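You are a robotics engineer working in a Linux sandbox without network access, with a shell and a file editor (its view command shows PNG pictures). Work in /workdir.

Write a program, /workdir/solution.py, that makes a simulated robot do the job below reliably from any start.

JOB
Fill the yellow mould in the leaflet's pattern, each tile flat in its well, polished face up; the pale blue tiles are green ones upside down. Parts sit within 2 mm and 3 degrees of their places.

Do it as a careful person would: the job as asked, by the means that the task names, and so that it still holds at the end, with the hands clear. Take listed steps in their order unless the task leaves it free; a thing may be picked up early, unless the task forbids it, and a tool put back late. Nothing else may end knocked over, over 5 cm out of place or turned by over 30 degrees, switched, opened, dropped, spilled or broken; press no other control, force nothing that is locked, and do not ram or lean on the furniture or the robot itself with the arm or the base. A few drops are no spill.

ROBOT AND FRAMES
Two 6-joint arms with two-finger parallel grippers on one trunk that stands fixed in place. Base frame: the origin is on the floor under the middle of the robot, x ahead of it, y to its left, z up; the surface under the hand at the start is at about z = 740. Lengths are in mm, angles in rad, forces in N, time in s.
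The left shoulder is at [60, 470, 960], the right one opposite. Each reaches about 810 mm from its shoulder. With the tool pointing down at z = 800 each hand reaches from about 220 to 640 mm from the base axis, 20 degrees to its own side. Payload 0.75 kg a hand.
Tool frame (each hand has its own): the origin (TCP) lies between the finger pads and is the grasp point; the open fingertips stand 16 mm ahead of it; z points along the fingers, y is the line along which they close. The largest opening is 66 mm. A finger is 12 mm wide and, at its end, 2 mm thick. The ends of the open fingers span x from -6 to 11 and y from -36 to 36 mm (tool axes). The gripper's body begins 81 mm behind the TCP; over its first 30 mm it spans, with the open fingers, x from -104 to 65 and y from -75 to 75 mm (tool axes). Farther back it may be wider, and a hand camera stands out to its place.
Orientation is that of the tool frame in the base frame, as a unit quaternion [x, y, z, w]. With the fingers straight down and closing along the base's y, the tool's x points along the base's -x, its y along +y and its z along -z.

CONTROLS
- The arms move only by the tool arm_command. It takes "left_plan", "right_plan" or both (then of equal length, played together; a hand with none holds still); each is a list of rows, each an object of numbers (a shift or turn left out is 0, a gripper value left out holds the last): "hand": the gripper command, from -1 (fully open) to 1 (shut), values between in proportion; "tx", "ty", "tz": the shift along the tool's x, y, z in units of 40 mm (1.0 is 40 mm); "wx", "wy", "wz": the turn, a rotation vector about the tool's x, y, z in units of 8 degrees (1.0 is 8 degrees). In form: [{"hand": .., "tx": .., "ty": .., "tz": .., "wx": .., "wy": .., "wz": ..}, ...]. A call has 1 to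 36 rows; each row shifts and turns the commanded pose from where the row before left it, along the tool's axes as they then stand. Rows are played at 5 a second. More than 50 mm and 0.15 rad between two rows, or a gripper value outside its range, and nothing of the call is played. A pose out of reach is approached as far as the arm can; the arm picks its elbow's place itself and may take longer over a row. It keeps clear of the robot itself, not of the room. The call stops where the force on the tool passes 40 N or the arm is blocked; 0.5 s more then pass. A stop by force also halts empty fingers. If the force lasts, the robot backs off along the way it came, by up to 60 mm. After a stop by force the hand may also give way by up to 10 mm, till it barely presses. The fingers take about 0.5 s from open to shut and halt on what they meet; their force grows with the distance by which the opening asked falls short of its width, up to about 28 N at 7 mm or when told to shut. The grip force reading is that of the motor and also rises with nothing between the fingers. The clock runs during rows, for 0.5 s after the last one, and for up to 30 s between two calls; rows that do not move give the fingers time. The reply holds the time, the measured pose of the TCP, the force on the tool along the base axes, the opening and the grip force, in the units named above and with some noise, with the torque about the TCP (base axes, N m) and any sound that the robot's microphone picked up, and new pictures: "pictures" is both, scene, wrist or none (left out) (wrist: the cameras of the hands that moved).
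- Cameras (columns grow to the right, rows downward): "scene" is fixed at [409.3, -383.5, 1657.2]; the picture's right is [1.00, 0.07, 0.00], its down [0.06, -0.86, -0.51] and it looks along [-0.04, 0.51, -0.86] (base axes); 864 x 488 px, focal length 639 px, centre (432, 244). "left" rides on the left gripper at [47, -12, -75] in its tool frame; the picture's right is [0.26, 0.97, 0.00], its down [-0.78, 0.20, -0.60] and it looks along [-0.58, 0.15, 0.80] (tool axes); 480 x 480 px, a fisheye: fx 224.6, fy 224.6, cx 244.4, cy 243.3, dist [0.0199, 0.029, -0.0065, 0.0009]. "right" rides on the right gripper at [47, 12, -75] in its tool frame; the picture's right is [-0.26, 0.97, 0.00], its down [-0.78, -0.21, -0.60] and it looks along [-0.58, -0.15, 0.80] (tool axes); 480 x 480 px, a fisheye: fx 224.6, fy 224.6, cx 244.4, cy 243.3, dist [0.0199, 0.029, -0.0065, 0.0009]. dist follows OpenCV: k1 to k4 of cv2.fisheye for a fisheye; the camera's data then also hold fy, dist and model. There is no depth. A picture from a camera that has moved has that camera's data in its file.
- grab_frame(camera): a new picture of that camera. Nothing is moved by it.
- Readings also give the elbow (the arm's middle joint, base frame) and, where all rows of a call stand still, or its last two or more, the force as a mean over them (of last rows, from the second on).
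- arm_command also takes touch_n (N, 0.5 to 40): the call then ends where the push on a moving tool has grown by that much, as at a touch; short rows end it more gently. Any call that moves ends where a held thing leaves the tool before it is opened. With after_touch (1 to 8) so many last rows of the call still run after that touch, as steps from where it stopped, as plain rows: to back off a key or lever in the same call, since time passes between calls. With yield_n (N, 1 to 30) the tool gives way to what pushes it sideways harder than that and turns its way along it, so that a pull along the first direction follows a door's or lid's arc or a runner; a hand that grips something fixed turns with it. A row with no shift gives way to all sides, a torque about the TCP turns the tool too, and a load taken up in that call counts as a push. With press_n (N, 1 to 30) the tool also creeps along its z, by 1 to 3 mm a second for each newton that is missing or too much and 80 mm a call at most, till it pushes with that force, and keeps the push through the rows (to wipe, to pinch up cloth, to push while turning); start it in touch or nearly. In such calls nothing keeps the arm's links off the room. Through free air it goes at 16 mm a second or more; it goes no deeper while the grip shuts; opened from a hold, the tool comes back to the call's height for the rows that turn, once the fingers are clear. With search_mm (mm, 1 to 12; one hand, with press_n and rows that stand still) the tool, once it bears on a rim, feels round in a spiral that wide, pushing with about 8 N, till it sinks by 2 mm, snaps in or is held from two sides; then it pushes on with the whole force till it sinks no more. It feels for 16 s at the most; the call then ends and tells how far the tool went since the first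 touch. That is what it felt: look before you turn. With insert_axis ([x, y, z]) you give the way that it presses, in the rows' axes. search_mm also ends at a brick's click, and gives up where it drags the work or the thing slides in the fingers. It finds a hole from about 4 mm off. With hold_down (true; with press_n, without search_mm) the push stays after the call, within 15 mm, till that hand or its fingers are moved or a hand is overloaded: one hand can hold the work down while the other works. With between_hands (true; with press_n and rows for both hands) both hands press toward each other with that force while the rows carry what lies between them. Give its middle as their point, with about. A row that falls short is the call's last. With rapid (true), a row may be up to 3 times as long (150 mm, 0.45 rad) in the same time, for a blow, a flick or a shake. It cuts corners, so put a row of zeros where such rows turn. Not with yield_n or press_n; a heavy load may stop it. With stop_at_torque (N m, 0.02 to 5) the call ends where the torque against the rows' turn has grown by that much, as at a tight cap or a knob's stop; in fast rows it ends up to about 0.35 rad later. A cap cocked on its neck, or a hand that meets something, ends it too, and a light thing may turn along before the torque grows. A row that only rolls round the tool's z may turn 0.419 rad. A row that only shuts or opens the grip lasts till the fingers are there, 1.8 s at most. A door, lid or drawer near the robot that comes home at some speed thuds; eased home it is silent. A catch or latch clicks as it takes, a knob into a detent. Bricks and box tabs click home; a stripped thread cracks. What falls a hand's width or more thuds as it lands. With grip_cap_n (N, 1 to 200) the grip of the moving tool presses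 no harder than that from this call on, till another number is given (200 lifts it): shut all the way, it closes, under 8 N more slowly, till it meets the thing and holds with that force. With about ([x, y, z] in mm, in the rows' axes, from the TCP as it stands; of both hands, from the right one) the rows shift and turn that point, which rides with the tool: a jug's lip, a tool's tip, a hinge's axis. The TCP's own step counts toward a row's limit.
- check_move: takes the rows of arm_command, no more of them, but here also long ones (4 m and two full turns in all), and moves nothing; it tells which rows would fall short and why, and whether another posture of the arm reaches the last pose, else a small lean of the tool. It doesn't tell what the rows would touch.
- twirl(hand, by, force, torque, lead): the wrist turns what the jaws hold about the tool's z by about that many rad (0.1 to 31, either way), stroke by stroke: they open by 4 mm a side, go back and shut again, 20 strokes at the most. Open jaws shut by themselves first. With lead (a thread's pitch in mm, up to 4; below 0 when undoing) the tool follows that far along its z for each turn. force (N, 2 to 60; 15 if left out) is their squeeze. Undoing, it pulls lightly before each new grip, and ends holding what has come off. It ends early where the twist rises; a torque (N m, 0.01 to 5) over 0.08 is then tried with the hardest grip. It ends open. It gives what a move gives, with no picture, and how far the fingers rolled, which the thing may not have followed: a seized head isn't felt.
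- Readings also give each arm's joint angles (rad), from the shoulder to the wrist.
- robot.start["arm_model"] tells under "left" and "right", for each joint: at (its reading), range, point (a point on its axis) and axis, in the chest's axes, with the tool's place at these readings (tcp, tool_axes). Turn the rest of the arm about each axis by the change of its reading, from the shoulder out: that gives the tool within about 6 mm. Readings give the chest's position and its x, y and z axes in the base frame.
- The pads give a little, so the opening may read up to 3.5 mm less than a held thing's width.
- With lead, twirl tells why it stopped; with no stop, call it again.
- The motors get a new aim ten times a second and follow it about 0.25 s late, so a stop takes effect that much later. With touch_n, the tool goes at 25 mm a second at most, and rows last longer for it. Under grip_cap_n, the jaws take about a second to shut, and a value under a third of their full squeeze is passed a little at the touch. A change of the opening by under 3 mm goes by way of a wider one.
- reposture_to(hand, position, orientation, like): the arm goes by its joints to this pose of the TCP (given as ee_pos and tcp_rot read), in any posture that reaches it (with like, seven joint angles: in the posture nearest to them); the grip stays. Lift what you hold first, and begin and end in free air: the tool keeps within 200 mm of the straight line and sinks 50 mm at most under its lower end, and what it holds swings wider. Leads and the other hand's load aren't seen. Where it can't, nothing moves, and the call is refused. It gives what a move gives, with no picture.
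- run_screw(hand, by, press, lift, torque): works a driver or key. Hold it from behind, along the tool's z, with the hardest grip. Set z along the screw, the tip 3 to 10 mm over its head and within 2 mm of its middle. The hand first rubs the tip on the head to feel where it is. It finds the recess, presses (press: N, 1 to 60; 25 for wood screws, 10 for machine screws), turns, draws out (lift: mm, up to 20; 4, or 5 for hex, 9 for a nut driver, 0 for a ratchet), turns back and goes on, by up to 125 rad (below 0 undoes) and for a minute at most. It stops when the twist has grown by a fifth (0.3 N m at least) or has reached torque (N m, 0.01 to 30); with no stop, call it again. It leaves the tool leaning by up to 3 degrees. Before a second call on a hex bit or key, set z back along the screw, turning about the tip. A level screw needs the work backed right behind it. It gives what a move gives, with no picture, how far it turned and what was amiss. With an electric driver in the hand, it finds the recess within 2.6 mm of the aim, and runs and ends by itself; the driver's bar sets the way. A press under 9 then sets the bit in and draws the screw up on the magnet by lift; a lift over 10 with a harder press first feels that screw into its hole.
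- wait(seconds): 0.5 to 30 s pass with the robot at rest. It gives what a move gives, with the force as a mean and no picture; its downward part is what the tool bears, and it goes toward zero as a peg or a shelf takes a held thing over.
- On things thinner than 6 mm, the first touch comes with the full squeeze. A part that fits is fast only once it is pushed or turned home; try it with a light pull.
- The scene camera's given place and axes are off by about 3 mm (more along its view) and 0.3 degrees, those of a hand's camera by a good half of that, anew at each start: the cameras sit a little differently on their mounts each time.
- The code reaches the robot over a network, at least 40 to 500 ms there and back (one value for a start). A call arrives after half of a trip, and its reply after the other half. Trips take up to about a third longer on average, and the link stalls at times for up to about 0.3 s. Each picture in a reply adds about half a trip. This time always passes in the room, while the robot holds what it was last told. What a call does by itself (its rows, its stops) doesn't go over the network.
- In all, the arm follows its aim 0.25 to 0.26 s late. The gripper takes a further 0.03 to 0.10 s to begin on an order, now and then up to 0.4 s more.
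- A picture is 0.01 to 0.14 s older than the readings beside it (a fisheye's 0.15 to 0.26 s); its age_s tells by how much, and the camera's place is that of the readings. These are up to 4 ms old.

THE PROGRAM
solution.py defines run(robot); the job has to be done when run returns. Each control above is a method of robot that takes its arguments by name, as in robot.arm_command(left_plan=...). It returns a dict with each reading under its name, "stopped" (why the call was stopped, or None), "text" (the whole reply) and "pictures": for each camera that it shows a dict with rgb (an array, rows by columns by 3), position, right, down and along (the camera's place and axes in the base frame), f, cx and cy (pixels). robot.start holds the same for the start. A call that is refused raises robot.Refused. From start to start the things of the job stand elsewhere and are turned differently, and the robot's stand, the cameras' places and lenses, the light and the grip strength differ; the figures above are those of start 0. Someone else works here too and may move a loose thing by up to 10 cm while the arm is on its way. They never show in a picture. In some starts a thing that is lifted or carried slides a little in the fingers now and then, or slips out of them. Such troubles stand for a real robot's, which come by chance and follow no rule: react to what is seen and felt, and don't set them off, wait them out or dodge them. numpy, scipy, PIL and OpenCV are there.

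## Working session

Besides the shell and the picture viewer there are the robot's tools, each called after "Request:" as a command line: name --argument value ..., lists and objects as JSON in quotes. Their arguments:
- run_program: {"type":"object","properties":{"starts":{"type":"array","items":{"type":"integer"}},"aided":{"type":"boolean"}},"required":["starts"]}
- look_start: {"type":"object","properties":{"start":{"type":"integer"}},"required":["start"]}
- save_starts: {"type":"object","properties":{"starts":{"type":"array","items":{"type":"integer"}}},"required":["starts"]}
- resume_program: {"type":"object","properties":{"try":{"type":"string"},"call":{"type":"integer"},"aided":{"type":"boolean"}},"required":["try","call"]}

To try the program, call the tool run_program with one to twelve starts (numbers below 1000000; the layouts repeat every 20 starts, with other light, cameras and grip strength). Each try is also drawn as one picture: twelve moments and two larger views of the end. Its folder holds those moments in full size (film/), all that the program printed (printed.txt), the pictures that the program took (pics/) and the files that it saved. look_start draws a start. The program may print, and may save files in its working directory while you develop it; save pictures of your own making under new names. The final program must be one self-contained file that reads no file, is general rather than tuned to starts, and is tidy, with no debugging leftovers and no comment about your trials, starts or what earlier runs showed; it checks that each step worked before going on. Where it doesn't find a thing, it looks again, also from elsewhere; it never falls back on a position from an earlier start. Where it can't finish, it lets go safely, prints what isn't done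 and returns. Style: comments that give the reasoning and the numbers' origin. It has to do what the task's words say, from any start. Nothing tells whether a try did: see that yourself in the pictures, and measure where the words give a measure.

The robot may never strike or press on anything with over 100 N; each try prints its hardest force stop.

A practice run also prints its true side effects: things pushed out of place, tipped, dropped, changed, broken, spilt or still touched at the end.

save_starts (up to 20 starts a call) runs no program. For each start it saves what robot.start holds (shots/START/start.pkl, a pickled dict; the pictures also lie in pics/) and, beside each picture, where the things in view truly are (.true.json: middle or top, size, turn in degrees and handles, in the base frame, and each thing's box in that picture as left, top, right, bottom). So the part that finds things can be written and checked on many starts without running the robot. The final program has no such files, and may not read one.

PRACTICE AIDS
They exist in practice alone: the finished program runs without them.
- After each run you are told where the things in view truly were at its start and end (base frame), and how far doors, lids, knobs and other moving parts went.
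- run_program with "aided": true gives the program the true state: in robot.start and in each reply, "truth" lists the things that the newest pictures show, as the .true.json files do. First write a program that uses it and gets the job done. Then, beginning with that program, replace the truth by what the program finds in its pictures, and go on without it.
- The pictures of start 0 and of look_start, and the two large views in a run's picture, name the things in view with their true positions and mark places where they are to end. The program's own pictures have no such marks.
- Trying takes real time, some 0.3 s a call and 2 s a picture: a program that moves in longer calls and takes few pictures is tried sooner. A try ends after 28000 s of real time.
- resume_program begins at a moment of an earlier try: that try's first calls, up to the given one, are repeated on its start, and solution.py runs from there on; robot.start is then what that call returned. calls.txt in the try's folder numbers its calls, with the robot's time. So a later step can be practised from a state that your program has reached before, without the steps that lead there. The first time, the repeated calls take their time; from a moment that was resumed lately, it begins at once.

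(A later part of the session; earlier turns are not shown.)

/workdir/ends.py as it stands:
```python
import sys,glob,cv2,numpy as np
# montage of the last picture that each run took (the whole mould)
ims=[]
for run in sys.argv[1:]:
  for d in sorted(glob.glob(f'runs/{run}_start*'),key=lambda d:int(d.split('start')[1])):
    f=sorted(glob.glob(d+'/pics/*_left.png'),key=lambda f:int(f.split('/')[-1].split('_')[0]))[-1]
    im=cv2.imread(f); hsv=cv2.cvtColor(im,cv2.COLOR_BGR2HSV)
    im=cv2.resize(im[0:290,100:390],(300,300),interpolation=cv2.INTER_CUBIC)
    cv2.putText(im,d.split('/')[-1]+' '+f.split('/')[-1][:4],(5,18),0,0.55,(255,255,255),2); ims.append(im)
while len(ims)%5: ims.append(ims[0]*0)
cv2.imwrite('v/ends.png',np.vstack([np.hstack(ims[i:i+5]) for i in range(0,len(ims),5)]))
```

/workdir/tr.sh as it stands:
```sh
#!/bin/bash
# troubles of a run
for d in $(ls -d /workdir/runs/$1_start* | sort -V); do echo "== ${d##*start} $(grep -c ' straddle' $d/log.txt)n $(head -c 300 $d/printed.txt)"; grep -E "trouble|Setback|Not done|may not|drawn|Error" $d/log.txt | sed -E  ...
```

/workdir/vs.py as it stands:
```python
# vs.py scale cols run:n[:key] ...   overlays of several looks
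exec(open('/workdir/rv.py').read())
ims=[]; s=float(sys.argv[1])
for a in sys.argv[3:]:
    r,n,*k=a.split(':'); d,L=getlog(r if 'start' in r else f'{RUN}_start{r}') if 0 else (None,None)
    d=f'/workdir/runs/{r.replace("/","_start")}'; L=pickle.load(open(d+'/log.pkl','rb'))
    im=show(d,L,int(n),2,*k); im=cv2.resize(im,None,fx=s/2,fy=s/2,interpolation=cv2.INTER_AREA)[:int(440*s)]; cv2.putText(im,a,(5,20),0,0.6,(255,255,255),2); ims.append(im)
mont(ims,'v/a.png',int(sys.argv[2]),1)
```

Request:
run_program --starts '[101,121,141,125,107,109,110,111,115,122,143,146]'

```text
start 101: the program ran to its end; ended at 841 s after 522 calls; force stops 0; side effects: none; picture: runs/025_start101/film.png
truly, at the start (base frame, mm): sample mould middle [488.0, 98.0, 744.0], turned 98.0 degrees; red mosaic tile middle [537.0, 339.0, 760.0], turned -95.0 degrees; green mosaic tile middle [298.0, 361.0, 760.0], turned -94.0 degrees; green mosaic tile middle [506.0, -111.0, 760.0], turned -90.0 degrees; cream mosaic tile middle [466.0, 434.0, 760.0], turned -98.0 degrees; green mosaic tile middle [307.0, 449.0, 760.0], turned -101.0 degrees; red mosaic tile middle [586.0, -111.0, 760.0], turned -85.0 degrees; cream mosaic tile middle [386.0, 440.0, 760.0], turned -94.0 degrees; green mosaic tile middle [457.0, 346.0, 760.0], turned -94.0 degrees; green mosaic tile middle [348.0, -203.0, 760.0], turned -88.0 degrees; cream mosaic tile middle [426.0, -112.0, 760.0], turned -87.0 degrees; red mosaic tile middle [377.0, 354.0, 760.0], turned -92.0 degrees; green mosaic tile middle [428.0, -200.0, 760.0], turned -91.0 degrees; cream mosaic tile middle [545.0, 426.0, 760.0], turned -96.0 degrees; green mosaic tile middle [346.0, -116.0, 760.0], turned -86.0 degrees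; green mosaic tile middle [508.0, -198.0, 760.0], turned -88.0 degrees
truly, at the end (base frame, mm): sample mould middle [424.0, 177.0, 744.0], turned 96.0 degrees; red mosaic tile middle [492.0, 261.0, 747.0], turned -84.0 degrees; green mosaic tile middle [502.0, 160.0, 747.0], turned -84.0 degrees; green mosaic tile middle [350.0, 144.0, 747.0], turned 96.0 degrees; cream mosaic tile middle [396.0, 200.0, 747.0], turned -174.0 degrees; green mosaic tile middle [407.0, 98.0, 747.0], turned -174.0 degrees; red mosaic tile middle [356.0, 93.0, 747.0], turned 6.0 degrees; cream mosaic tile middle [340.0, 245.0, 747.0], turned -84.0 degrees; green mosaic tile middle [390.0, 250.0, 747.0], turned -84.0 degrees; green mosaic tile middle [441.0, 256.0, 747.0], turned -174.0 degrees; cream mosaic tile middle [452.0, 154.0, 747.0], turned 6.0 degrees; red mosaic tile middle [447.0, 205.0, 747.0], turned -84.0 degrees; green mosaic tile middle [497.0, 210.0, 747.0], turned 6.0 degrees; cream mosaic tile middle [508.0, 109.0, 747.0], turned -84.0 degrees; green mosaic tile middle [345.0, 195.0, 747.0], turned -174.0 degrees; green mosaic tile middle [457.0, 104.0, 747.0], turned -84.0 degrees

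start 121: the program ran to its end; ended at 1228 s after 754 calls; force stops 0; side effects: none; picture: runs/025_start121/film.png
truly, at the start (base frame, mm): sample mould middle [488.0, 98.0, 744.0], turned 98.0 degrees; red mosaic tile middle [537.0, 339.0, 760.0], turned -95.0 degrees; green mosaic tile middle [298.0, 361.0, 760.0], turned -94.0 degrees; green mosaic tile middle [506.0, -111.0, 760.0], turned -90.0 degrees; cream mosaic tile middle [466.0, 434.0, 760.0], turned -98.0 degrees; green mosaic tile middle [307.0, 449.0, 760.0], turned -101.0 degrees; red mosaic tile middle [586.0, -111.0, 760.0], turned -85.0 degrees; cream mosaic tile middle [386.0, 440.0, 760.0], turned -94.0 degrees; green mosaic tile middle [457.0, 346.0, 760.0], turned -94.0 degrees; green mosaic tile middle [348.0, -203.0, 760.0], turned -88.0 degrees; cream mosaic tile middle [426.0, -112.0, 760.0], turned -87.0 degrees; red mosaic tile middle [377.0, 354.0, 760.0], turned -92.0 degrees; green mosaic tile middle [428.0, -200.0, 760.0], turned -91.0 degrees; cream mosaic tile middle [545.0, 426.0, 760.0], turned -96.0 degrees; green mosaic tile middle [346.0, -116.0, 760.0], turned -86.0 degrees; green mosaic tile middle [508.0, -198.0, 760.0], turned -88.0 degrees
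truly, at the end (base frame, mm): sample mould middle [492.0, 101.0, 744.0], turned 96.0 degrees; red mosaic tile middle [514.0, 129.0, 747.0], turned -84.0 degrees; green mosaic tile middle [508.0, 180.0, 747.0], turned 6.0 degrees; green mosaic tile middle [474.0, 22.0, 747.0], turned 96.0 degrees; cream mosaic tile middle [520.0, 78.0, 747.0], turned -174.0 degrees; green mosaic tile middle [418.0, 68.0, 747.0], turned -174.0 degrees; red mosaic tile middle [423.0, 17.0, 747.0], turned 6.0 degrees; cream mosaic tile middle [407.0, 169.0, 747.0], turned -84.0 degrees; green mosaic tile middle [571.0, 84.0, 747.0], turned -84.0 degrees; green mosaic tile middle [458.0, 174.0, 747.0], turned -174.0 degrees; cream mosaic tile middle [464.0, 123.0, 747.0], turned -84.0 degrees; red mosaic tile middle [469.0, 73.0, 747.0], turned -174.0 degrees; green mosaic tile middle [525.0, 27.0, 747.0], turned -84.0 degrees; cream mosaic tile middle [576.0, 33.0, 747.0], turned -174.0 degrees; green mosaic tile middle [565.0, 134.0, 747.0], turned -84.0 degrees; green mosaic tile middle [413.0, 118.0, 747.0], turned -84.0 degrees

start 141: the program ran to its end; ended at 1053 s after 556 calls; force stops 0; side effects: none; picture: runs/025_start141/film.png
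truly, at the start (base frame, mm): sample mould middle [488.0, 98.0, 744.0], turned 98.0 degrees; red mosaic tile middle [537.0, 339.0, 760.0], turned -95.0 degrees; green mosaic tile middle [298.0, 361.0, 760.0], turned -94.0 degrees; green mosaic tile middle [506.0, -111.0, 760.0], turned -90.0 degrees; cream mosaic tile middle [466.0, 434.0, 760.0], turned -98.0 degrees; green mosaic tile middle [307.0, 449.0, 760.0], turned -101.0 degrees; red mosaic tile middle [586.0, -111.0, 760.0], turned -85.0 degrees; cream mosaic tile middle [386.0, 440.0, 760.0], turned -94.0 degrees; green mosaic tile middle [457.0, 346.0, 760.0], turned -94.0 degrees; green mosaic tile middle [348.0, -203.0, 760.0], turned -88.0 degrees; cream mosaic tile middle [426.0, -112.0, 760.0], turned -87.0 degrees; red mosaic tile middle [377.0, 354.0, 760.0], turned -92.0 degrees; green mosaic tile middle [428.0, -200.0, 760.0], turned -91.0 degrees; cream mosaic tile middle [545.0, 426.0, 760.0], turned -96.0 degrees; green mosaic tile middle [346.0, -116.0, 760.0], turned -86.0 degrees; green mosaic tile middle [508.0, -198.0, 760.0], turned -88.0 degrees
truly, at the end (base frame, mm): sample mould middle [484.0, 124.0, 744.0], turned 96.0 degrees; red mosaic tile middle [552.0, 208.0, 747.0], turned -84.0 degrees; green mosaic tile middle [468.0, 45.0, 747.0], turned -174.0 degrees; green mosaic tile middle [501.0, 203.0, 747.0], turned -174.0 degrees; cream mosaic tile middle [400.0, 192.0, 747.0], turned -174.0 degrees; green mosaic tile middle [557.0, 157.0, 747.0], turned -84.0 degrees; red mosaic tile middle [462.0, 96.0, 747.0], turned -84.0 degrees; cream mosaic tile middle [456.0, 146.0, 747.0], turned -174.0 degrees; green mosaic tile middle [518.0, 51.0, 747.0], turned -174.0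 degrees; green mosaic tile middle [405.0, 141.0, 747.0], turned 96.0 degrees; cream mosaic tile middle [513.0, 101.0, 747.0], turned -84.0 degrees; red mosaic tile middle [507.0, 152.0, 747.0], turned -84.0 degrees; green mosaic tile middle [563.0, 107.0, 747.0], turned -84.0 degrees; cream mosaic tile middle [569.0, 56.0, 747.0], turned -174.0 degrees; green mosaic tile middle [411.0, 90.0, 747.0], turned -174.0 degrees; green mosaic tile middle [450.0, 197.0, 747.0], turned -84.0 degrees

start 125: the program ran to its end; ended at 980 s after 496 calls; force stops 0; side effects: none; picture: runs/025_start125/film.png
truly, at the start (base frame, mm): sample mould middle [522.0, -9.0, 744.0], turned 93.0 degrees; red mosaic tile middle [650.0, 284.0, 760.0], turned -76.0 degrees; green mosaic tile middle [417.0, 227.0, 760.0], turned -75.0 degrees; green mosaic tile middle [499.0, -193.0, 760.0], turned -88.0 degrees; cream mosaic tile middle [553.0, 351.0, 760.0], turned -79.0 degrees; green mosaic tile middle [397.0, 313.0, 760.0], turned -82.0 degrees; red mosaic tile middle [579.0, -191.0, 760.0], turned -83.0 degrees; cream mosaic tile middle [475.0, 331.0, 760.0], turned -76.0 degrees; green mosaic tile middle [573.0, 265.0, 760.0], turned -75.0 degrees; green mosaic tile middle [344.0, -290.0, 760.0], turned -86.0 degrees; cream mosaic tile middle [419.0, -197.0, 760.0], turned -85.0 degrees; red mosaic tile middle [495.0, 246.0, 760.0], turned -73.0 degrees; green mosaic tile middle [424.0, -285.0, 760.0], turned -89.0 degrees; cream mosaic tile middle [630.0, 369.0, 760.0], turned -77.0 degrees; green mosaic tile middle [339.0, -203.0, 760.0], turned -85.0 degrees; green mosaic tile middle [504.0, -280.0, 760.0], turned -86.0 degrees
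truly, at the end (base frame, mm): sample mould middle [521.0, -1.0, 744.0], turned 93.0 degrees; red mosaic tile middle [594.0, 79.0, 747.0], turned 3.0 degrees; green mosaic tile middle [598.0, -22.0, 747.0], turned 93.0 degrees; green mosaic tile middle [543.0, 77.0, 747.0], turned 93.0 degrees; cream mosaic tile middle [548.0, -25.0, 747.0], turned -177.0 degrees; green mosaic tile middle [445.0, -30.0, 747.0], turned -177.0 degrees; red mosaic tile middle [497.0, -27.0, 747.0], turned 3.0 degrees; cream mosaic tile middle [441.0, 72.0, 747.0], turned -177.0 degrees; green mosaic tile middle [596.0, 28.0, 747.0], turned -177.0 degrees; green mosaic tile middle [443.0, 21.0, 747.0], turned 93.0 degrees; cream mosaic tile middle [601.0, -74.0, 747.0], turned -177.0 degrees; red mosaic tile middle [545.0, 25.0, 747.0], turned -87.0 degrees; green mosaic tile middle [550.0, -76.0, 747.0], turned -87.0 degrees; cream mosaic tile middle [494.0, 23.0, 747.0], turned -177.0 degrees; green mosaic tile middle [492.0, 74.0, 747.0], turned 93.0 degrees; green mosaic tile middle [499.0, -79.0, 747.0], turned 3.0 degrees

start 107: the program ran to its end; ended at 826 s after 489 calls; force stops 0; side effects: none; picture: runs/025_start107/film.png
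truly, at the start (base frame, mm): sample mould middle [418.0, 126.0, 744.0], turned 178.0 degrees; red mosaic tile middle [616.0, 327.0, 760.0], turned -87.0 degrees; green mosaic tile middle [376.0, 314.0, 760.0], turned -85.0 degrees; green mosaic tile middle [507.0, -128.0, 760.0], turned -102.0 degrees; cream mosaic tile middle [532.0, 410.0, 760.0], turned -90.0 degrees; green mosaic tile middle [372.0, 403.0, 760.0], turned -92.0 degrees; red mosaic tile middle [585.0, -145.0, 760.0], turned -97.0 degrees; cream mosaic tile middle [452.0, 405.0, 760.0], turned -86.0 degrees; green mosaic tile middle [536.0, 322.0, 760.0], turned -86.0 degrees; green mosaic tile middle [333.0, -185.0, 760.0], turned -100.0 degrees; cream mosaic tile middle [429.0, -113.0, 760.0], turned -99.0 degrees; red mosaic tile middle [456.0, 319.0, 760.0], turned -84.0 degrees; green mosaic tile middle [412.0, -199.0, 760.0], turned -103.0 degrees; cream mosaic tile middle [612.0, 414.0, 760.0], turned -88.0 degrees; green mosaic tile middle [350.0, -99.0, 760.0], turned -99.0 degrees; green mosaic tile middle [491.0, -214.0, 760.0], turned -100.0 degrees
truly, at the end (base frame, mm): sample mould middle [406.0, 137.0, 744.0], turned 177.0 degrees; red mosaic tile middle [486.0, 210.0, 747.0], turned -3.0 degrees; green mosaic tile middle [484.0, 159.0, 747.0], turned -93.0 degrees; green mosaic tile middle [328.0, 115.0, 747.0], turned 177.0 degrees; cream mosaic tile middle [431.0, 111.0, 747.0], turned -93.0 degrees; green mosaic tile middle [482.0, 108.0, 747.0], turned -93.0 degrees; red mosaic tile middle [326.0, 65.0, 747.0], turned -3.0 degrees; cream mosaic tile middle [333.0, 217.0, 747.0], turned -93.0 degrees; green mosaic tile middle [428.0, 60.0, 747.0], turned -93.0 degrees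; green mosaic tile middle [435.0, 213.0, 747.0], turned -93.0 degrees; cream mosaic tile middle [479.0, 57.0, 747.0], turned -3.0 degrees; red mosaic tile middle [433.0, 162.0, 747.0], turned -93.0 degrees; green mosaic tile middle [384.0, 215.0, 747.0], turned -93.0 degrees; cream mosaic tile middle [382.0, 164.0, 747.0], turned -93.0 degrees; green mosaic tile middle [330.0, 167.0, 747.0], turned -93.0 degrees; green mosaic tile middle [377.0, 62.0, 747.0], turned -3.0 degrees

start 109: the program ran to its end; ended at 1616 s after 767 calls; force stops 0; side effects: none; picture: runs/025_start109/film.png
truly, at the start (base frame, mm): sample mould middle [400.0, 109.0, 744.0], turned -173.0 degrees; red mosaic tile middle [526.0, 316.0, 760.0], turned -102.0 degrees; green mosaic tile middle [291.0, 365.0, 760.0], turned -100.0 degrees; green mosaic tile middle [420.0, -95.0, 760.0], turned -85.0 degrees; cream mosaic tile middle [466.0, 418.0, 760.0], turned -105.0 degrees; green mosaic tile middle [310.0, 452.0, 760.0], turned -107.0 degrees; red mosaic tile middle [500.0, -90.0, 760.0], turned -80.0 degrees; cream mosaic tile middle [388.0, 434.0, 760.0], turned -101.0 degrees; green mosaic tile middle [447.0, 332.0, 760.0], turned -101.0 degrees; green mosaic tile middle [270.0, -201.0, 760.0], turned -83.0 degrees; cream mosaic tile middle [340.0, -104.0, 760.0], turned -82.0 degrees; red mosaic tile middle [369.0, 349.0, 760.0], turned -99.0 degrees; green mosaic tile middle [350.0, -191.0, 760.0], turned -86.0 degrees; cream mosaic tile middle [545.0, 401.0, 760.0], turned -103.0 degrees; green mosaic tile middle [261.0, -114.0, 760.0], turned -82.0 degrees; green mosaic tile middle [429.0, -183.0, 760.0], turned -83.0 degrees
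truly, at the end (base frame, mm): sample mould middle [403.0, 114.0, 744.0], turned -172.0 degrees; red mosaic tile middle [425.0, 142.0, 747.0], turned -173.0 degrees; green mosaic tile middle [438.0, 41.0, 747.0], turned -173.0 degrees; green mosaic tile middle [323.0, 128.0, 747.0], turned 98.0 degrees; cream mosaic tile middle [316.0, 180.0, 747.0], turned -173.0 degrees; green mosaic tile middle [367.0, 186.0, 747.0], turned -173.0 degrees; red mosaic tile middle [337.0, 28.0, 747.0], turned 8.0 degrees; cream mosaic tile middle [374.0, 136.0, 747.0], turned -172.0 degrees; green mosaic tile middle [418.0, 193.0, 747.0], turned -173.0 degrees; green mosaic tile middle [475.0, 149.0, 747.0], turned -172.0 degrees; cream mosaic tile middle [432.0, 92.0, 747.0], turned -82.0 degrees; red mosaic tile middle [469.0, 199.0, 747.0], turned -82.0 degrees; green mosaic tile middle [388.0, 35.0, 747.0], turned -82.0 degrees; cream mosaic tile middle [489.0, 48.0, 747.0], turned -82.0 degrees; green mosaic tile middle [482.0, 99.0, 747.0], turned 98.0 degrees; green mosaic tile middle [330.0, 79.0, 747.0], turned 7.0 degrees

start 110: the program ran to its end; ended at 1094 s after 562 calls; force stops 0; side effects: none; picture: runs/025_start110/film.png
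truly, at the start (base frame, mm): sample mould middle [456.0, 95.0, 744.0], turned -52.0 degrees; red mosaic tile middle [664.0, 332.0, 760.0], turned -88.0 degrees; green mosaic tile middle [424.0, 324.0, 760.0], turned -87.0 degrees; green mosaic tile middle [566.0, -150.0, 760.0], turned -87.0 degrees; cream mosaic tile middle [582.0, 417.0, 760.0], turned -91.0 degrees; green mosaic tile middle [422.0, 412.0, 760.0], turned -93.0 degrees; red mosaic tile middle [646.0, -148.0, 760.0], turned -83.0 degrees; cream mosaic tile middle [502.0, 414.0, 760.0], turned -87.0 degrees; green mosaic tile middle [584.0, 329.0, 760.0], turned -87.0 degrees; green mosaic tile middle [411.0, -248.0, 760.0], turned -86.0 degrees; cream mosaic tile middle [486.0, -154.0, 760.0], turned -85.0 degrees; red mosaic tile middle [504.0, 327.0, 760.0], turned -85.0 degrees; green mosaic tile middle [491.0, -242.0, 760.0], turned -88.0 degrees; cream mosaic tile middle [662.0, 419.0, 760.0], turned -89.0 degrees; green mosaic tile middle [406.0, -161.0, 760.0], turned -84.0 degrees; green mosaic tile middle [571.0, -237.0, 760.0], turned -86.0 degrees
truly, at the end (base frame, mm): sample mould middle [439.0, 120.0, 744.0], turned -62.0 degrees; red mosaic tile middle [471.0, 223.0, 747.0], turned 28.0 degrees; green mosaic tile middle [380.0, 175.0, 747.0], turned -152.0 degrees; green mosaic tile middle [452.0, 41.0, 747.0], turned 118.0 degrees; cream mosaic tile middle [335.0, 152.0, 747.0], turned -152.0 degrees; green mosaic tile middle [425.0, 199.0, 747.0], turned -152.0 degrees; red mosaic tile middle [428.0, 85.0, 747.0], turned -62.0 degrees; cream mosaic tile middle [404.0, 130.0, 747.0], turned -152.0 degrees; green mosaic tile middle [359.0, 106.0, 747.0], turned -152.0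 degrees; green mosaic tile middle [518.0, 134.0, 747.0], turned 118.0 degrees; cream mosaic tile middle [473.0, 109.0, 747.0], turned -62.0 degrees; red mosaic tile middle [449.0, 154.0, 747.0], turned -152.0 degrees; green mosaic tile middle [383.0, 62.0, 747.0], turned 118.0 degrees; cream mosaic tile middle [543.0, 88.0, 747.0], turned -152.0 degrees; green mosaic tile middle [494.0, 178.0, 747.0], turned 118.0 degrees; green mosaic tile middle [497.0, 64.0, 747.0], turned -62.0 degrees

start 111: the program ran to its end; ended at 852 s after 561 calls; force stops 0; side effects: none; picture: runs/025_start111/film.png
truly, at the start (base frame, mm): sample mould middle [334.0, 215.0, 744.0], turned -8.0 degrees; red mosaic tile middle [516.0, 411.0, 760.0], turned -92.0 degrees; green mosaic tile middle [276.0, 419.0, 760.0], turned -90.0 degrees; green mosaic tile middle [475.0, -1.0, 760.0], turned -96.0 degrees; cream mosaic tile middle [440.0, 501.0, 760.0], turned -95.0 degrees; green mosaic tile middle [280.0, 507.0, 760.0], turned -97.0 degrees; red mosaic tile middle [555.0, -10.0, 760.0], turned -91.0 degrees; cream mosaic tile middle [360.0, 503.0, 760.0], turned -91.0 degrees; green mosaic tile middle [436.0, 413.0, 760.0], turned -91.0 degrees; green mosaic tile middle [308.0, -75.0, 760.0], turned -94.0 degrees; cream mosaic tile middle [396.0, 7.0, 760.0], turned -93.0 degrees; red mosaic tile middle [356.0, 416.0, 760.0], turned -89.0 degrees; green mosaic tile middle [388.0, -81.0, 760.0], turned -97.0 degrees; cream mosaic tile middle [520.0, 498.0, 760.0], turned -93.0 degrees; green mosaic tile middle [316.0, 12.0, 760.0], turned -93.0 degrees; green mosaic tile middle [467.0, -88.0, 760.0], turned -94.0 degrees
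truly, at the end (base frame, mm): sample mould middle [360.0, 228.0, 744.0], turned -9.0 degrees; red mosaic tile middle [390.0, 249.0, 747.0], turned -98.0 degrees; green mosaic tile middle [398.0, 300.0, 747.0], turned -99.0 degrees; green mosaic tile middle [440.0, 242.0, 747.0], turned -99.0 degrees; cream mosaic tile middle [296.0, 316.0, 747.0], turned -99.0 degrees; green mosaic tile middle [375.0, 149.0, 747.0], turned -99.0 degrees; red mosaic tile middle [332.0, 207.0, 747.0], turned -9.0 degrees; cream mosaic tile middle [340.0, 258.0, 747.0], turned -99.0 degrees; green mosaic tile middle [347.0, 308.0, 747.0], turned -99.0 degrees; green mosaic tile middle [324.0, 157.0, 747.0], turned -99.0 degrees; cream mosaic tile middle [425.0, 141.0, 747.0], turned -99.0 degrees; red mosaic tile middle [448.0, 292.0, 747.0], turned -99.0 degrees; green mosaic tile middle [288.0, 265.0, 747.0], turned -9.0 degrees; cream mosaic tile middle [382.0, 199.0, 747.0], turned -99.0 degrees; green mosaic tile middle [433.0, 191.0, 747.0], turned -99.0 degrees; green mosaic tile middle [281.0, 215.0, 747.0], turned 81.0 degrees

start 115: the program ran to its end; ended at 965 s after 484 calls; force stops 0; side effects: none; picture: runs/025_start115/film.png
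truly, at the start (base frame, mm): sample mould middle [407.0, 19.0, 744.0], turned -86.0 degrees; red mosaic tile middle [513.0, 352.0, 760.0], turned -64.0 degrees; green mosaic tile middle [297.0, 248.0, 760.0], turned -63.0 degrees; green mosaic tile middle [429.0, -175.0, 760.0], turned -82.0 degrees; cream mosaic tile middle [404.0, 397.0, 760.0], turned -67.0 degrees; green mosaic tile middle [259.0, 329.0, 760.0], turned -70.0 degrees; red mosaic tile middle [508.0, -165.0, 760.0], turned -77.0 degrees; cream mosaic tile middle [332.0, 362.0, 760.0], turned -64.0 degrees; green mosaic tile middle [441.0, 317.0, 760.0], turned -63.0 degrees; green mosaic tile middle [284.0, -288.0, 760.0], turned -80.0 degrees; cream mosaic tile middle [349.0, -187.0, 760.0], turned -79.0 degrees; red mosaic tile middle [369.0, 283.0, 760.0], turned -62.0 degrees; green mosaic tile middle [363.0, -274.0, 760.0], turned -83.0 degrees; cream mosaic tile middle [476.0, 431.0, 760.0], turned -66.0 degrees; green mosaic tile middle [271.0, -202.0, 760.0], turned -79.0 degrees; green mosaic tile middle [442.0, -262.0, 760.0], turned -80.0 degrees
truly, at the end (base frame, mm): sample mould middle [393.0, 31.0, 744.0], turned -86.0 degrees; red mosaic tile middle [464.0, 113.0, 747.0], turned -176.0 degrees; green mosaic tile middle [413.0, 110.0, 747.0], turned -86.0 degrees; green mosaic tile middle [472.0, 12.0, 747.0], turned 94.0 degrees; cream mosaic tile middle [366.0, 55.0, 747.0], turned -175.0 degrees; green mosaic tile middle [319.0, 0.0, 747.0], turned -85.0 degrees; red mosaic tile middle [323.0, -51.0, 747.0], turned 4.0 degrees; cream mosaic tile middle [421.0, 8.0, 747.0], turned -86.0 degrees; green mosaic tile middle [467.0, 63.0, 747.0], turned -86.0 degrees; green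 mosaic tile middle [315.0, 51.0, 747.0], turned 94.0 degrees; cream mosaic tile middle [476.0, -38.0, 747.0], turned 4.0 degrees; red mosaic tile middle [417.0, 59.0, 747.0], turned -86.0 degrees; green mosaic tile middle [374.0, -47.0, 747.0], turned 5.0 degrees; cream mosaic tile middle [311.0, 102.0, 747.0], turned -175.0 degrees; green mosaic tile middle [362.0, 106.0, 747.0], turned 94.0 degrees; green mosaic tile middle [425.0, -43.0, 747.0], turned 4.0 degrees

start 122: the program ran to its end; ended at 717 s after 450 calls; force stops 0; side effects: none; picture: runs/025_start122/film.png
truly, at the start (base frame, mm): sample mould middle [361.0, 55.0, 744.0], turned -7.0 degrees; red mosaic tile middle [541.0, 316.0, 760.0], turned -86.0 degrees; green mosaic tile middle [301.0, 302.0, 760.0], turned -85.0 degrees; green mosaic tile middle [447.0, -154.0, 760.0], turned -78.0 degrees; cream mosaic tile middle [457.0, 399.0, 760.0], turned -90.0 degrees; green mosaic tile middle [297.0, 391.0, 760.0], turned -92.0 degrees; red mosaic tile middle [525.0, -138.0, 760.0], turned -73.0 degrees; cream mosaic tile middle [377.0, 393.0, 760.0], turned -86.0 degrees; green mosaic tile middle [461.0, 311.0, 760.0], turned -86.0 degrees; green mosaic tile middle [310.0, -276.0, 760.0], turned -76.0 degrees; cream mosaic tile middle [369.0, -171.0, 760.0], turned -75.0 degrees; red mosaic tile middle [381.0, 307.0, 760.0], turned -84.0 degrees; green mosaic tile middle [388.0, -257.0, 760.0], turned -79.0 degrees; cream mosaic tile middle [537.0, 402.0, 760.0], turned -88.0 degrees; green mosaic tile middle [291.0, -191.0, 760.0], turned -75.0 degrees; green mosaic tile middle [466.0, -239.0, 760.0], turned -76.0 degrees
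truly, at the end (base frame, mm): sample mould middle [348.0, 71.0, 744.0], turned -6.0 degrees; red mosaic tile middle [377.0, 93.0, 747.0], turned -96.0 degrees; green mosaic tile middle [422.0, 37.0, 747.0], turned -6.0 degrees; green mosaic tile middle [276.0, 105.0, 747.0], turned 84.0 degrees; cream mosaic tile middle [371.0, 43.0, 747.0], turned 174.0 degrees; green mosaic tile middle [428.0, 87.0, 747.0], turned -97.0 degrees; red mosaic tile middle [321.0, 48.0, 747.0], turned -6.0 degrees; cream mosaic tile middle [281.0, 155.0, 747.0], turned 174.0 degrees; green mosaic tile middle [383.0, 144.0, 747.0], turned -96.0 degrees; green mosaic tile middle [332.0, 150.0, 747.0], turned 174.0 degrees; cream mosaic tile middle [416.0, -14.0, 747.0], turned -6.0 degrees; red mosaic tile middle [433.0, 138.0, 747.0], turned -96.0 degrees; green mosaic tile middle [315.0, -2.0, 747.0], turned -6.0 degrees; cream mosaic tile middle [326.0, 99.0, 747.0], turned 174.0 degrees; green mosaic tile middle [270.0, 54.0, 747.0], turned 84.0 degrees; green mosaic tile middle [366.0, -8.0, 747.0], turned -7.0 degrees

start 143: the program ran to its end; ended at 1078 s after 634 calls; force stops 0; side effects: none; picture: runs/025_start143/film.png
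truly, at the start (base frame, mm): sample mould middle [547.0, 121.0, 744.0], turned 44.0 degrees; red mosaic tile middle [659.0, 352.0, 760.0], turned -92.0 degrees; green mosaic tile middle [420.0, 360.0, 760.0], turned -90.0 degrees; green mosaic tile middle [543.0, -143.0, 760.0], turned -85.0 degrees; cream mosaic tile middle [583.0, 443.0, 760.0], turned -95.0 degrees; green mosaic tile middle [423.0, 448.0, 760.0], turned -97.0 degrees; red mosaic tile middle [623.0, -137.0, 760.0], turned -80.0 degrees; cream mosaic tile middle [503.0, 444.0, 760.0], turned -91.0 degrees; green mosaic tile middle [579.0, 355.0, 760.0], turned -91.0 degrees; green mosaic tile middle [394.0, -249.0, 760.0], turned -83.0 degrees; cream mosaic tile middle [464.0, -151.0, 760.0], turned -82.0 degrees; red mosaic tile middle [500.0, 358.0, 760.0], turned -89.0 degrees; green mosaic tile middle [473.0, -239.0, 760.0], turned -86.0 degrees; cream mosaic tile middle [663.0, 439.0, 760.0], turned -93.0 degrees; green mosaic tile middle [384.0, -162.0, 760.0], turned -82.0 degrees; green mosaic tile middle [553.0, -231.0, 760.0], turned -83.0 degrees
truly, at the end (base frame, mm): sample mould middle [540.0, 116.0, 744.0], turned 42.0 degrees; red mosaic tile middle [538.0, 80.0, 747.0], turned -138.0 degrees; green mosaic tile middle [613.0, 148.0, 747.0], turned -138.0 degrees; green mosaic tile middle [466.0, 84.0, 747.0], turned 132.0 degrees; cream mosaic tile middle [504.0, 118.0, 747.0], turned -138.0 degrees; green mosaic tile middle [500.0, 46.0, 747.0], turned -138.0 degrees; red mosaic tile middle [545.0, 224.0, 747.0], turned -48.0 degrees; cream mosaic tile middle [576.0, 114.0, 747.0], turned -138.0 degrees; green mosaic tile middle [572.0, 42.0, 747.0], turned -138.0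 degrees; green mosaic tile middle [579.0, 186.0, 747.0], turned 132.0 degrees; cream mosaic tile middle [647.0, 110.0, 747.0], turned -48.0 degrees; red mosaic tile middle [542.0, 151.0, 747.0], turned -138.0 degrees; green mosaic tile middle [507.0, 190.0, 747.0], turned -48.0 degrees; cream mosaic tile middle [431.0, 121.0, 747.0], turned -138.0 degrees; green mosaic tile middle [469.0, 155.0, 747.0], turned 133.0 degrees; green mosaic tile middle [610.0, 76.0, 747.0], turned -48.0 degrees

start 146: the program ran to its end; ended at 1089 s after 680 calls; force stops 0; side effects: none; picture: runs/025_start146/film.png
truly, at the start (base frame, mm): sample mould middle [540.0, 97.0, 744.0], turned -104.0 degrees; red mosaic tile middle [643.0, 338.0, 760.0], turned -97.0 degrees; green mosaic tile middle [405.0, 367.0, 760.0], turned -95.0 degrees; green mosaic tile middle [563.0, -136.0, 760.0], turned -81.0 degrees; cream mosaic tile middle [575.0, 435.0, 760.0], turned -100.0 degrees; green mosaic tile middle [417.0, 455.0, 760.0], turned -102.0 degrees; red mosaic tile middle [642.0, -125.0, 760.0], turned -76.0 degrees; cream mosaic tile middle [496.0, 444.0, 760.0], turned -96.0 degrees; green mosaic tile middle [564.0, 348.0, 760.0], turned -96.0 degrees; green mosaic tile middle [420.0, -251.0, 760.0], turned -80.0 degrees; cream mosaic tile middle [484.0, -149.0, 760.0], turned -78.0 degrees; red mosaic tile middle [484.0, 358.0, 760.0], turned -94.0 degrees; green mosaic tile middle [499.0, -236.0, 760.0], turned -82.0 degrees; cream mosaic tile middle [655.0, 425.0, 760.0], turned -98.0 degrees; green mosaic tile middle [405.0, -164.0, 760.0], turned -78.0 degrees; green mosaic tile middle [577.0, -223.0, 760.0], turned -79.0 degrees
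truly, at the end (base frame, mm): sample mould middle [551.0, 117.0, 744.0], turned -105.0 degrees; red mosaic tile middle [644.0, 171.0, 747.0], turned -105.0 degrees; green mosaic tile middle [506.0, 50.0, 747.0], turned -105.0 degrees; green mosaic tile middle [595.0, 184.0, 747.0], turned 165.0 degrees; cream mosaic tile middle [532.0, 148.0, 747.0], turned -105.0 degrees; green mosaic tile middle [631.0, 122.0, 747.0], turned -105.0 degrees; red mosaic tile middle [581.0, 135.0, 747.0], turned -15.0 degrees; cream mosaic tile middle [496.0, 211.0, 747.0], turned -105.0 degrees; green mosaic tile middle [555.0, 36.0, 747.0], turned -16.0 degrees; green mosaic tile middle [483.0, 161.0, 747.0], turned 165.0 degrees; cream mosaic tile middle [568.0, 86.0, 747.0], turned -15.0 degrees; red mosaic tile middle [519.0, 99.0, 747.0], turned -105.0 degrees; green mosaic tile middle [617.0, 73.0, 747.0], turned -15.0 degrees; cream mosaic tile middle [604.0, 23.0, 747.0], turned -105.0 degrees; green mosaic tile middle [545.0, 198.0, 747.0], turned 165.0 degrees; green mosaic tile middle [470.0, 112.0, 747.0], turned -15.0 degrees
```

```bash
cd /workdir; rm -rf src_025; cp -r src src_025; ./tr.sh 025; grep pushed runs/025*/log.txt | cut -c10-; grep -h "is left" runs/025*/log.txt; tail -22 runs/025_start101/log.txt | grep -v ' step' | cut -c1-150; python3 ends.py 025
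```

```text
== 101 1n 
[ 24 38] the mould has been moved
== 107 0n 
[ 253 442] the tile isn't seen
== 109 3n 
[ 59 122] (right hand): the held thing left the tool
[ 219 464] (left hand): the held thing left the tool
[ 336 691] (right hand): the held thing left the tool
[ 363 754] the mould isn't seen
[ 500 1058] (left hand): the held thing left the tool
[ 577 1218] (right hand): the held thing left the tool
[ 606 1299] something is in the hand's way
== 110 0n 
[ 65 131] (left hand): the held thing left the tool
[ 174 360] the tile isn't seen
[ 202 426] (right hand): the held thing left the tool
== 111 1n 
[ 39 56] drawn [37.7 5.6 0.0] [0.0 0.0 0.4]
== 115 0n 
[ 53 125] (right hand): the held thing left the tool
== 121 5n 
[ 31 47] drawn [-60.5 63.1 0.0] [ 0.0 0.0 -0.1]
[ 179 306] (right hand): the held thing left the tool
[ 279 479] (left hand): the held thing left the tool
[ 471 786] (left hand): the held thing left the tool
[ 507 855] (left hand): the held thing left the tool
== 122 0n 
== 125 2n 
[ 30 56] drawn [-108.2 20.6 0.0] [ 0.0 0.0 -0.3]
== 141 2n 
[ 30 55] drawn [-70.6 38.9 0.0] [0.0 0.0 0.1]
== 143 2n 
[ 68 120] drawn [-62.4 20.6 0.0] [ 0.0 0.0 -0.2]
[ 550 924] no cream tile can be brought to the next well
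== 146 4n 
[ 54 92] drawn [-62.1 78.9 0.0] [ 0.0 0.0 -0.4]
[ 180 285] (left hand): the held thing left the tool
[ 198 324] something is in the hand's way
[ 274 449] (left hand): the held thing left the tool
[ 404 659] (right hand): the held thing left the tool
start109/log.txt:[ 763  1605]   pushed True [ 33.3 -13.8   0.0] [ 0.0  0.0 -0.6] astray 42 -> 10
start121/log.txt:[ 735  1195]   pushed True [ 82.2 -29.3   0.0] [ 0.0  0.0 -0.1] astray 123 -> 58
start121/log.txt:[ 750  1219]   pushed True [  9.6 -56.3   0.0] [0.0 0.0 0.8] astray 58 -> 4
start125/log.txt:[ 492   969]   pushed True [126.3 -32.6   0.0] [ 0.0  0.0 -0.1] astray 132 -> 4
start141/log.txt:[ 552  1043]   pushed True [ 81.8 -25.7   0.0] [ 0.0  0.0 -0.2] astray 99 -> 25
start143/log.txt:[ 630  1069]   pushed True [ 77.8 -33.1   0.0] [0.0 0.0 0.2] astray 89 -> 9
start146/log.txt:[ 676  1081]   pushed True [ 81.3 -70.6   0.0] [0.0 0.0 0.7] astray 114 -> 19
[ 503   814]   insert
[ 505   817]     match mould  30 0.93 [ 3.8 -0.0  0.6] [-0.0 -0.4  0.1]
[ 505   817]    state [ 2.3 -0.9] h 66.9 [0.4 0.4 0.0] depth 5.0
[ 508   820]     match mould  0 0.90 [-0.1 -0.1 -0.2] [ 0.1  0.4 -0.1]
[ 508   820]    state [-2.4 -1.8] h 2.7 [-0.1 -0.3 -0.1] depth 5.1
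[ 512   825]     match mould  0 0.79 [-0.1  0.2 -0.4] [0.1 0.1 0.0]
[ 512   825]    state [0.0 0.2] h -2.4 [-0.5 -0.5  0.2] depth 5.1
[ 512   825]   let_go
[ 516   830]     match mould  10 0.70 [-0.4 -0.6  0.3] [-0.0 -0.2 -0.5]
[ 516   830]   misfit [0 0] 1.11
[ 516   830]   check_all
[ 518   833]     match mould  60 0.89 [ 0.2 -0.4 -0.5] [-0.1 -0.1  0.4]
[ 518   833]   withdraw
```

View /workdir/v/ends.png

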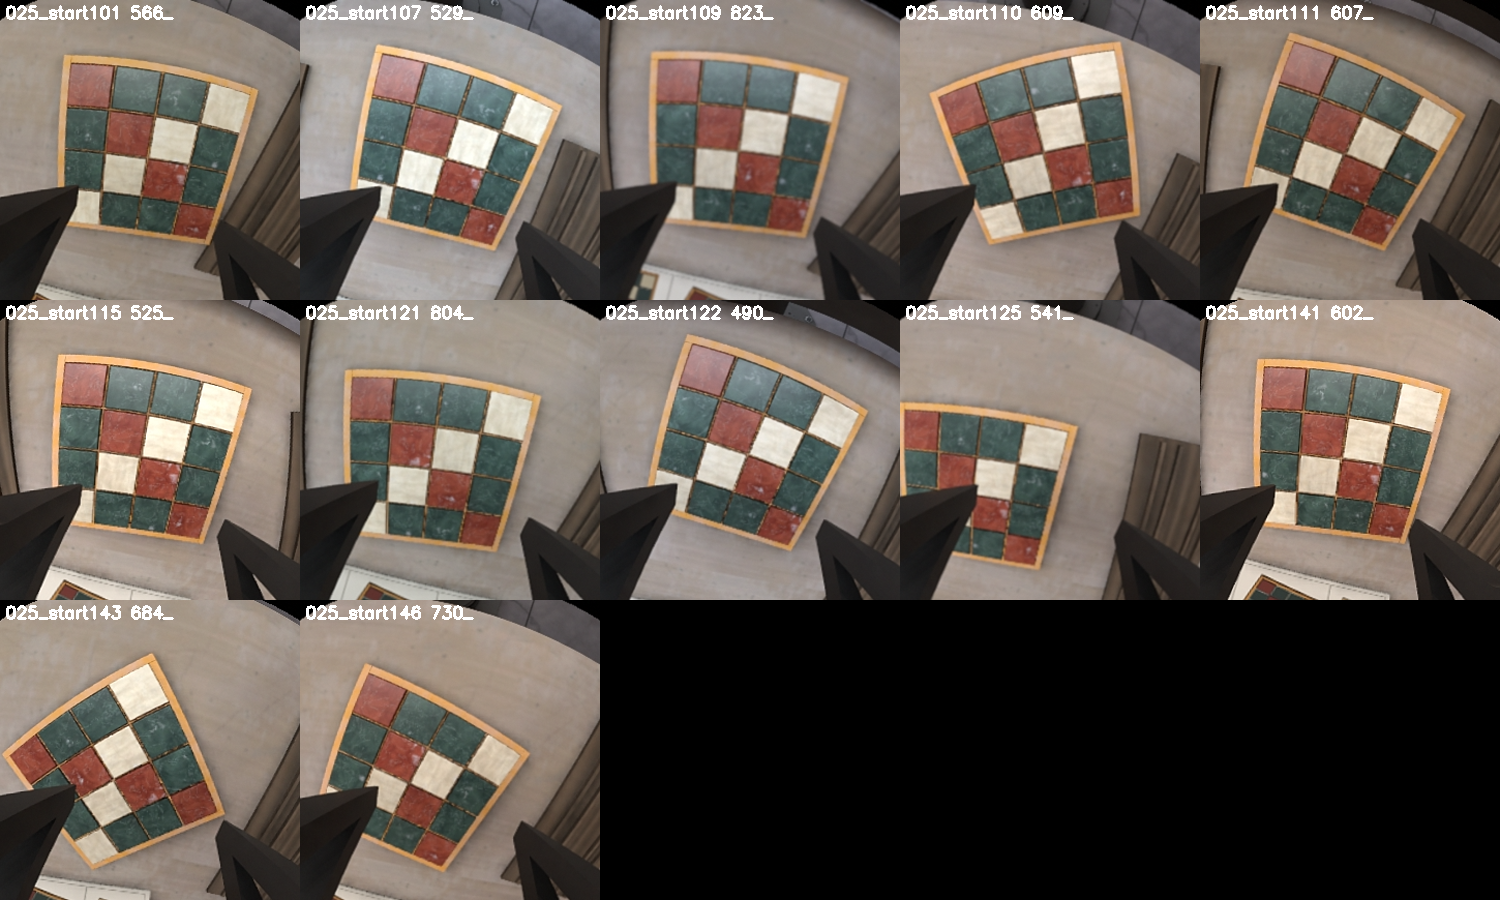

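```bash
cd /workdir && f(){ echo "=== $1"; awk -v a=$2 -v b=$3 '{n=substr($0,2,4)+0} n>=a&&n<=b' runs/025_start$1/log.txt | grep -v "${4:- step}" | sed -E 's/ +/ /g' | cut -c1-170; }; f 101 11 25; f 143 548 560; f 109 355 366; f 109 596 607 xx; f 146 188 199 xx
```

```text
=== 101
[ 12 21] match rack 60 0.99 [ 5.7 22.2 -1.3] [ 1.4 -3.2 -0.9]
[ 12 21] scan [('r', 1.73, 597, -210), ('r', 1.52, 596, -124), ('g', 2.0, 433, -212), ('g', 1.99, 514, -211), ('b', 1.99, 353, -125), ('b', 1.99, 353, -213), ('b', 0.84, 
[ 12 21] loose 16 [('c', 394, 431, 760.0), ('r', 385, 345, 760.0), ('c', 433, -123, 760.0), ('g', 433, -212, 760.0), ('c', 475, 424, 760.0), ('g', 514, -211, 760.0), ('b'
[ 12 21] straddle
[ 15 29] match mould 30 0.94 [-1.6 2.5 -0.1] [-0.1 -0.2 -0.2]
[ 18 32] match mould 0 0.00 [0.0 0.0 0.0] [0.0 0.0 0.0]
[ 18 32] match mould 110 0.95 [-44.8 66.3 0.0] [-0.0 -0.1 -0.4]
[ 22 37] match mould 0 0.97 [-0.2 -0.1 -0.2] [-0.1 0.1 -0.1]
[ 24 38] match mould 0 0.95 [ 0.2 0.2 -0.4] [-0.1 0.0 0.0]
[ 24 38] Setback: the mould has been moved
[ 24 38] recover
=== 143
[ 550 924] match mould 10 0.91 [0.4 0.1 0.2] [-0.0 0.3 -0.0]
[ 550 924] misfit [0 0] 11.1
[ 550 924] Setback: no cream tile can be brought to the next well
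[ 550 924] recover
[ 553 930] survey
[ 555 933] match mould 60 0.81 [ 2.1 0.4 -0.1] [-0.2 -0.1 -0.2]
[ 555 933] scan []
[ 557 938] match rack 60 1.00 [-2.3 1.0 0.1] [ 0.3 0.1 -0.1]
[ 557 938] scan []
[ 560 946] match rack 60 1.00 [0.6 0.1 1.7] [ 0.1 -0.0 0.2]
[ 560 946] scan []
=== 109
[ 358 743] match green 0 0.73 [-0.2 1.3 0.6] [0.2 0.2 0.1]
[ 359 746] gripped 47.0 depth 4.7
[ 360 748] insert
[ 362 754] match green held 0 1.00 [0.2 0.2 0.9] [ 1.0 -0.4 0.1]
[ 363 754] match mould 30 0.06 [0.0 0.0 0.0] [0.0 0.0 0.0]
[ 363 754] match mould 140 0.06 [0.0 0.0 0.0] [0.0 0.0 0.0]
[ 363 754] match mould 4 0.06 [0.0 0.0 0.0] [0.0 0.0 0.0]
[ 363 754] Setback: the mould isn't seen
[ 363 754] recover
=== 109
[ 596 1265] scan []
[ 598 1269] scan [('r', 1.78, 478, -82), ('b', 0.95, 425, -105)]
[ 598 1269] loose 4 [('c', 472, 403, 760.0), ('g', 433, -196, 760.0), ('r', 478, -82, None), ('b', 415, -102, 760.0)]
[ 598 1269] (0, 0) red red False right 0
[ 598 1269] pick
[ 600 1282] match red 30 0.80 [ 0.2 12.0 0.9] [-7.5 -0.3 -2.6]
[ 600 1282] (0, 0) red red False right -15
[ 600 1282] pick
[ 602 1292] match red 30 1.00 [ 3.4 -6.5 1.3] [-0.2 2.5 -0.0]
[ 602 1292] grip
[ 603 1294] step [ 3.5 -12.3 -24.7] miss [-2.9 5.3 4.5] [ 0.5 -0.3 0.1] F [-0.1 1.4 5.3]
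[ 604 1296] step [ 2.9 -5.3 -4.5] miss [-2.4 5.6 4.2] [ 0.6 -0.3 0.2] F [-1.2 0.3 3.0]
[ 605 1297] step [ 2.4 -5.6 -4.2] miss [-3.4 4.8 2.6] [ 0.5 -0.1 0.2] F [0.4 2.2 3.5]
[ 606 1299] step [ 3.4 -4.8 -2.6] miss [-3.3 4.7 2.7] [ 0.3 -0.1 0.3] F [0.4 3.6 3.7]
[ 606 1299] Setback: something is in the hand's way
[ 606 1299] recover
=== 146
[ 190 302] match rack 60 1.00 [0.2 0.8 0.3] [0.1 0.0 0.0]
[ 190 302] scan [('r', 1.89, 663, -212), ('r', 1.15, 645, -133), ('b', 1.98, 408, -169), ('g', 1.86, 580, -227), ('b', 1.97, 423, -255), ('b', 1.86, 565, -140), ('c', 2.0
[ 193 310] match mould 60 0.75 [-0.1 0.4 0.0] [-0.1 -0.0 0.0]
[ 193 310] scan [('r', 0.99, 483, 353), ('b', 0.98, 404, 361), ('g', 1.75, 541, 276), ('c', 0.98, 493, 438)]
[ 193 310] loose 12 [('c', 486, -153, 760.0), ('c', 495, 443, 760.0), ('c', 576, 435, 760.0), ('b', 408, -169, 760.0), ('b', 423, -255, 760.0), ('r', 483, 354, 760.0), ('
[ 193 310] (2, 0) green green False left 0
[ 193 310] pick
[ 195 321] match green 30 0.93 [ 3.0 6.6 -4.2] [-6.8 -3.8 -0.5]
[ 195 321] grip
[ 196 322] step [ -0.6 3.2 -34.9] miss [ 1.5 -2.4 8.9] [-0.2 0.0 0.3] F [ 1.9 -1.1 12.8]
[ 197 323] step [-1.5 2.4 -8.9] miss [ 1.6 -2.3 8.9] [-0.4 -0.2 0.4] F [ 3.0 -1.3 15.5]
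[ 198 324] step [-1.6 2.3 -8.9] miss [ 1.7 -2.3 8.9] [-0.4 -0.3 0.3] F [-11.1 1.9 17.9]
[ 198 324] Setback: something is in the hand's way
[ 198 324] recover
```

```bash
cd /workdir && f(){ echo "=== $1"; awk -v a=$2 -v b=$3 '{n=substr($0,2,4)+0} n>=a&&n<=b' runs/025_start$1/log.txt | grep -v "${4:- step}" | sed -E 's/ +/ /g' | cut -c1-${5:-170}; }; f 143 561 600 | grep -v "match.* 0 0\.[89]" | head -24; grep -n "loose" runs/025_start143/log.txt | sed -E 's/, 760.0//g' | cut -c1-420; grep -E "\(., .\) " runs/025_start143/log.txt | tr -s ' ' | tr '\n' ';'; echo; f 109 364 372; python3 vs.py 1 3 025/109:363 025/143:557 025/143:560
```

```text
=== 143
[ 563 954] match mould 60 0.81 [-0.6 0.5 0.1] [-0.2 0.2 0.1]
[ 563 954] scan []
[ 565 958] match mould 60 0.92 [0.7 0.0 0.1] [-0.2 -0.1 -0.1]
[ 565 958] scan []
[ 568 966] scan []
[ 570 969] scan []
[ 573 975] scan []
[ 575 978] scan []
[ 577 982] scan []
[ 580 988] scan []
[ 582 991] scan []
[ 585 1000] scan []
[ 587 1003] scan [('c', 1.3, 665, 438)]
[ 587 1003] loose 1 [('c', 665, 438, 760.0)]
[ 587 1003] (0, 3) cream cream False left -10
[ 587 1003] pick
[ 589 1011] match cream 30 0.00 [0.0 0.0 0.0] [0.0 0.0 0.0]
[ 589 1011] match cream 40 1.00 [-1.3 3.4 0.2] [-0.1 0.0 0.1]
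[ 589 1011] grip
[ 594 1017] match cream 0 1.00 [-0.2 0.0 -0.3] [-0.1 0.1 0.0]
[ 595 1019] gripped 47.0 depth 5.9
[ 596 1020] insert
[ 598 1024] match cream held 0 0.73 [-0.8 0.9 -0.0] [-0.0 0.2 0.2]
25:[  41    84]   loose 15 [('c', 464, -150), ('g', 473, -238), ('b', 394, -248), ('c', 586, 445), ('g', 428, 448), ('r', 636, -222), ('c', 507, 443), ('b', 544, -142), ('b', 385, -160), ('g', 584, 353), ('r', 668, 351), ('g', 553, -230), ('r', 627, -136), ('g', 423, 360, None), ('r', 503, 348)]
653:[ 587  1003]   loose 1 [('c', 665, 438)]
[ 68 120] (3, 0) cream cream True right 0;[ 81 147] (3, 0) cream cream False left -5;[ 112 194] (3, 1) green green False left 0;[ 133 229] (3, 2) green blue False right 0;[ 170 297] (3, 3) red red True right -25;[ 184 328] (3, 3) red red False left 0;[ 211 371] (2, 0) green green True right 0;[ 228 406] (2, 0) green green False left -5;[ 252 446] (2, 1) cream cream False left 0;[ 275 480] (2, 2) red red False left 0;[ 295 509] (2, 3) green green True right 0;[ 308 537] (2, 3) green green False left 0;[ 331 574] (1, 0) green green False left 0;[ 353 608] (1, 1) red red False left -10;[ 384 652] (1, 2) cream cream False left 0;[ 409 691] (1, 3) green blue False right 0;[ 450 767] (0, 0) red red False right -15;[ 477 809] (0, 1) green green False left 0;[ 502 847] (0, 2) green blue False right -5;[ 587 1003] (0, 3) cream cream False left -10;
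=== 109
[ 367 771] match mould 60 0.99 [20.6 -2.5 4.5] [ 0.5 -1.1 -1.5]
[ 367 771] state [ 33.5 -71.1] h 183.4 [-14.0 12.5 172.5] depth 5.6
[ 367 771] set_down
[ 369 775] match rack 20 0.99 [0.2 1.7 0.4] [-0.3 0.2 0.7]
[ 371 780] let_go
```

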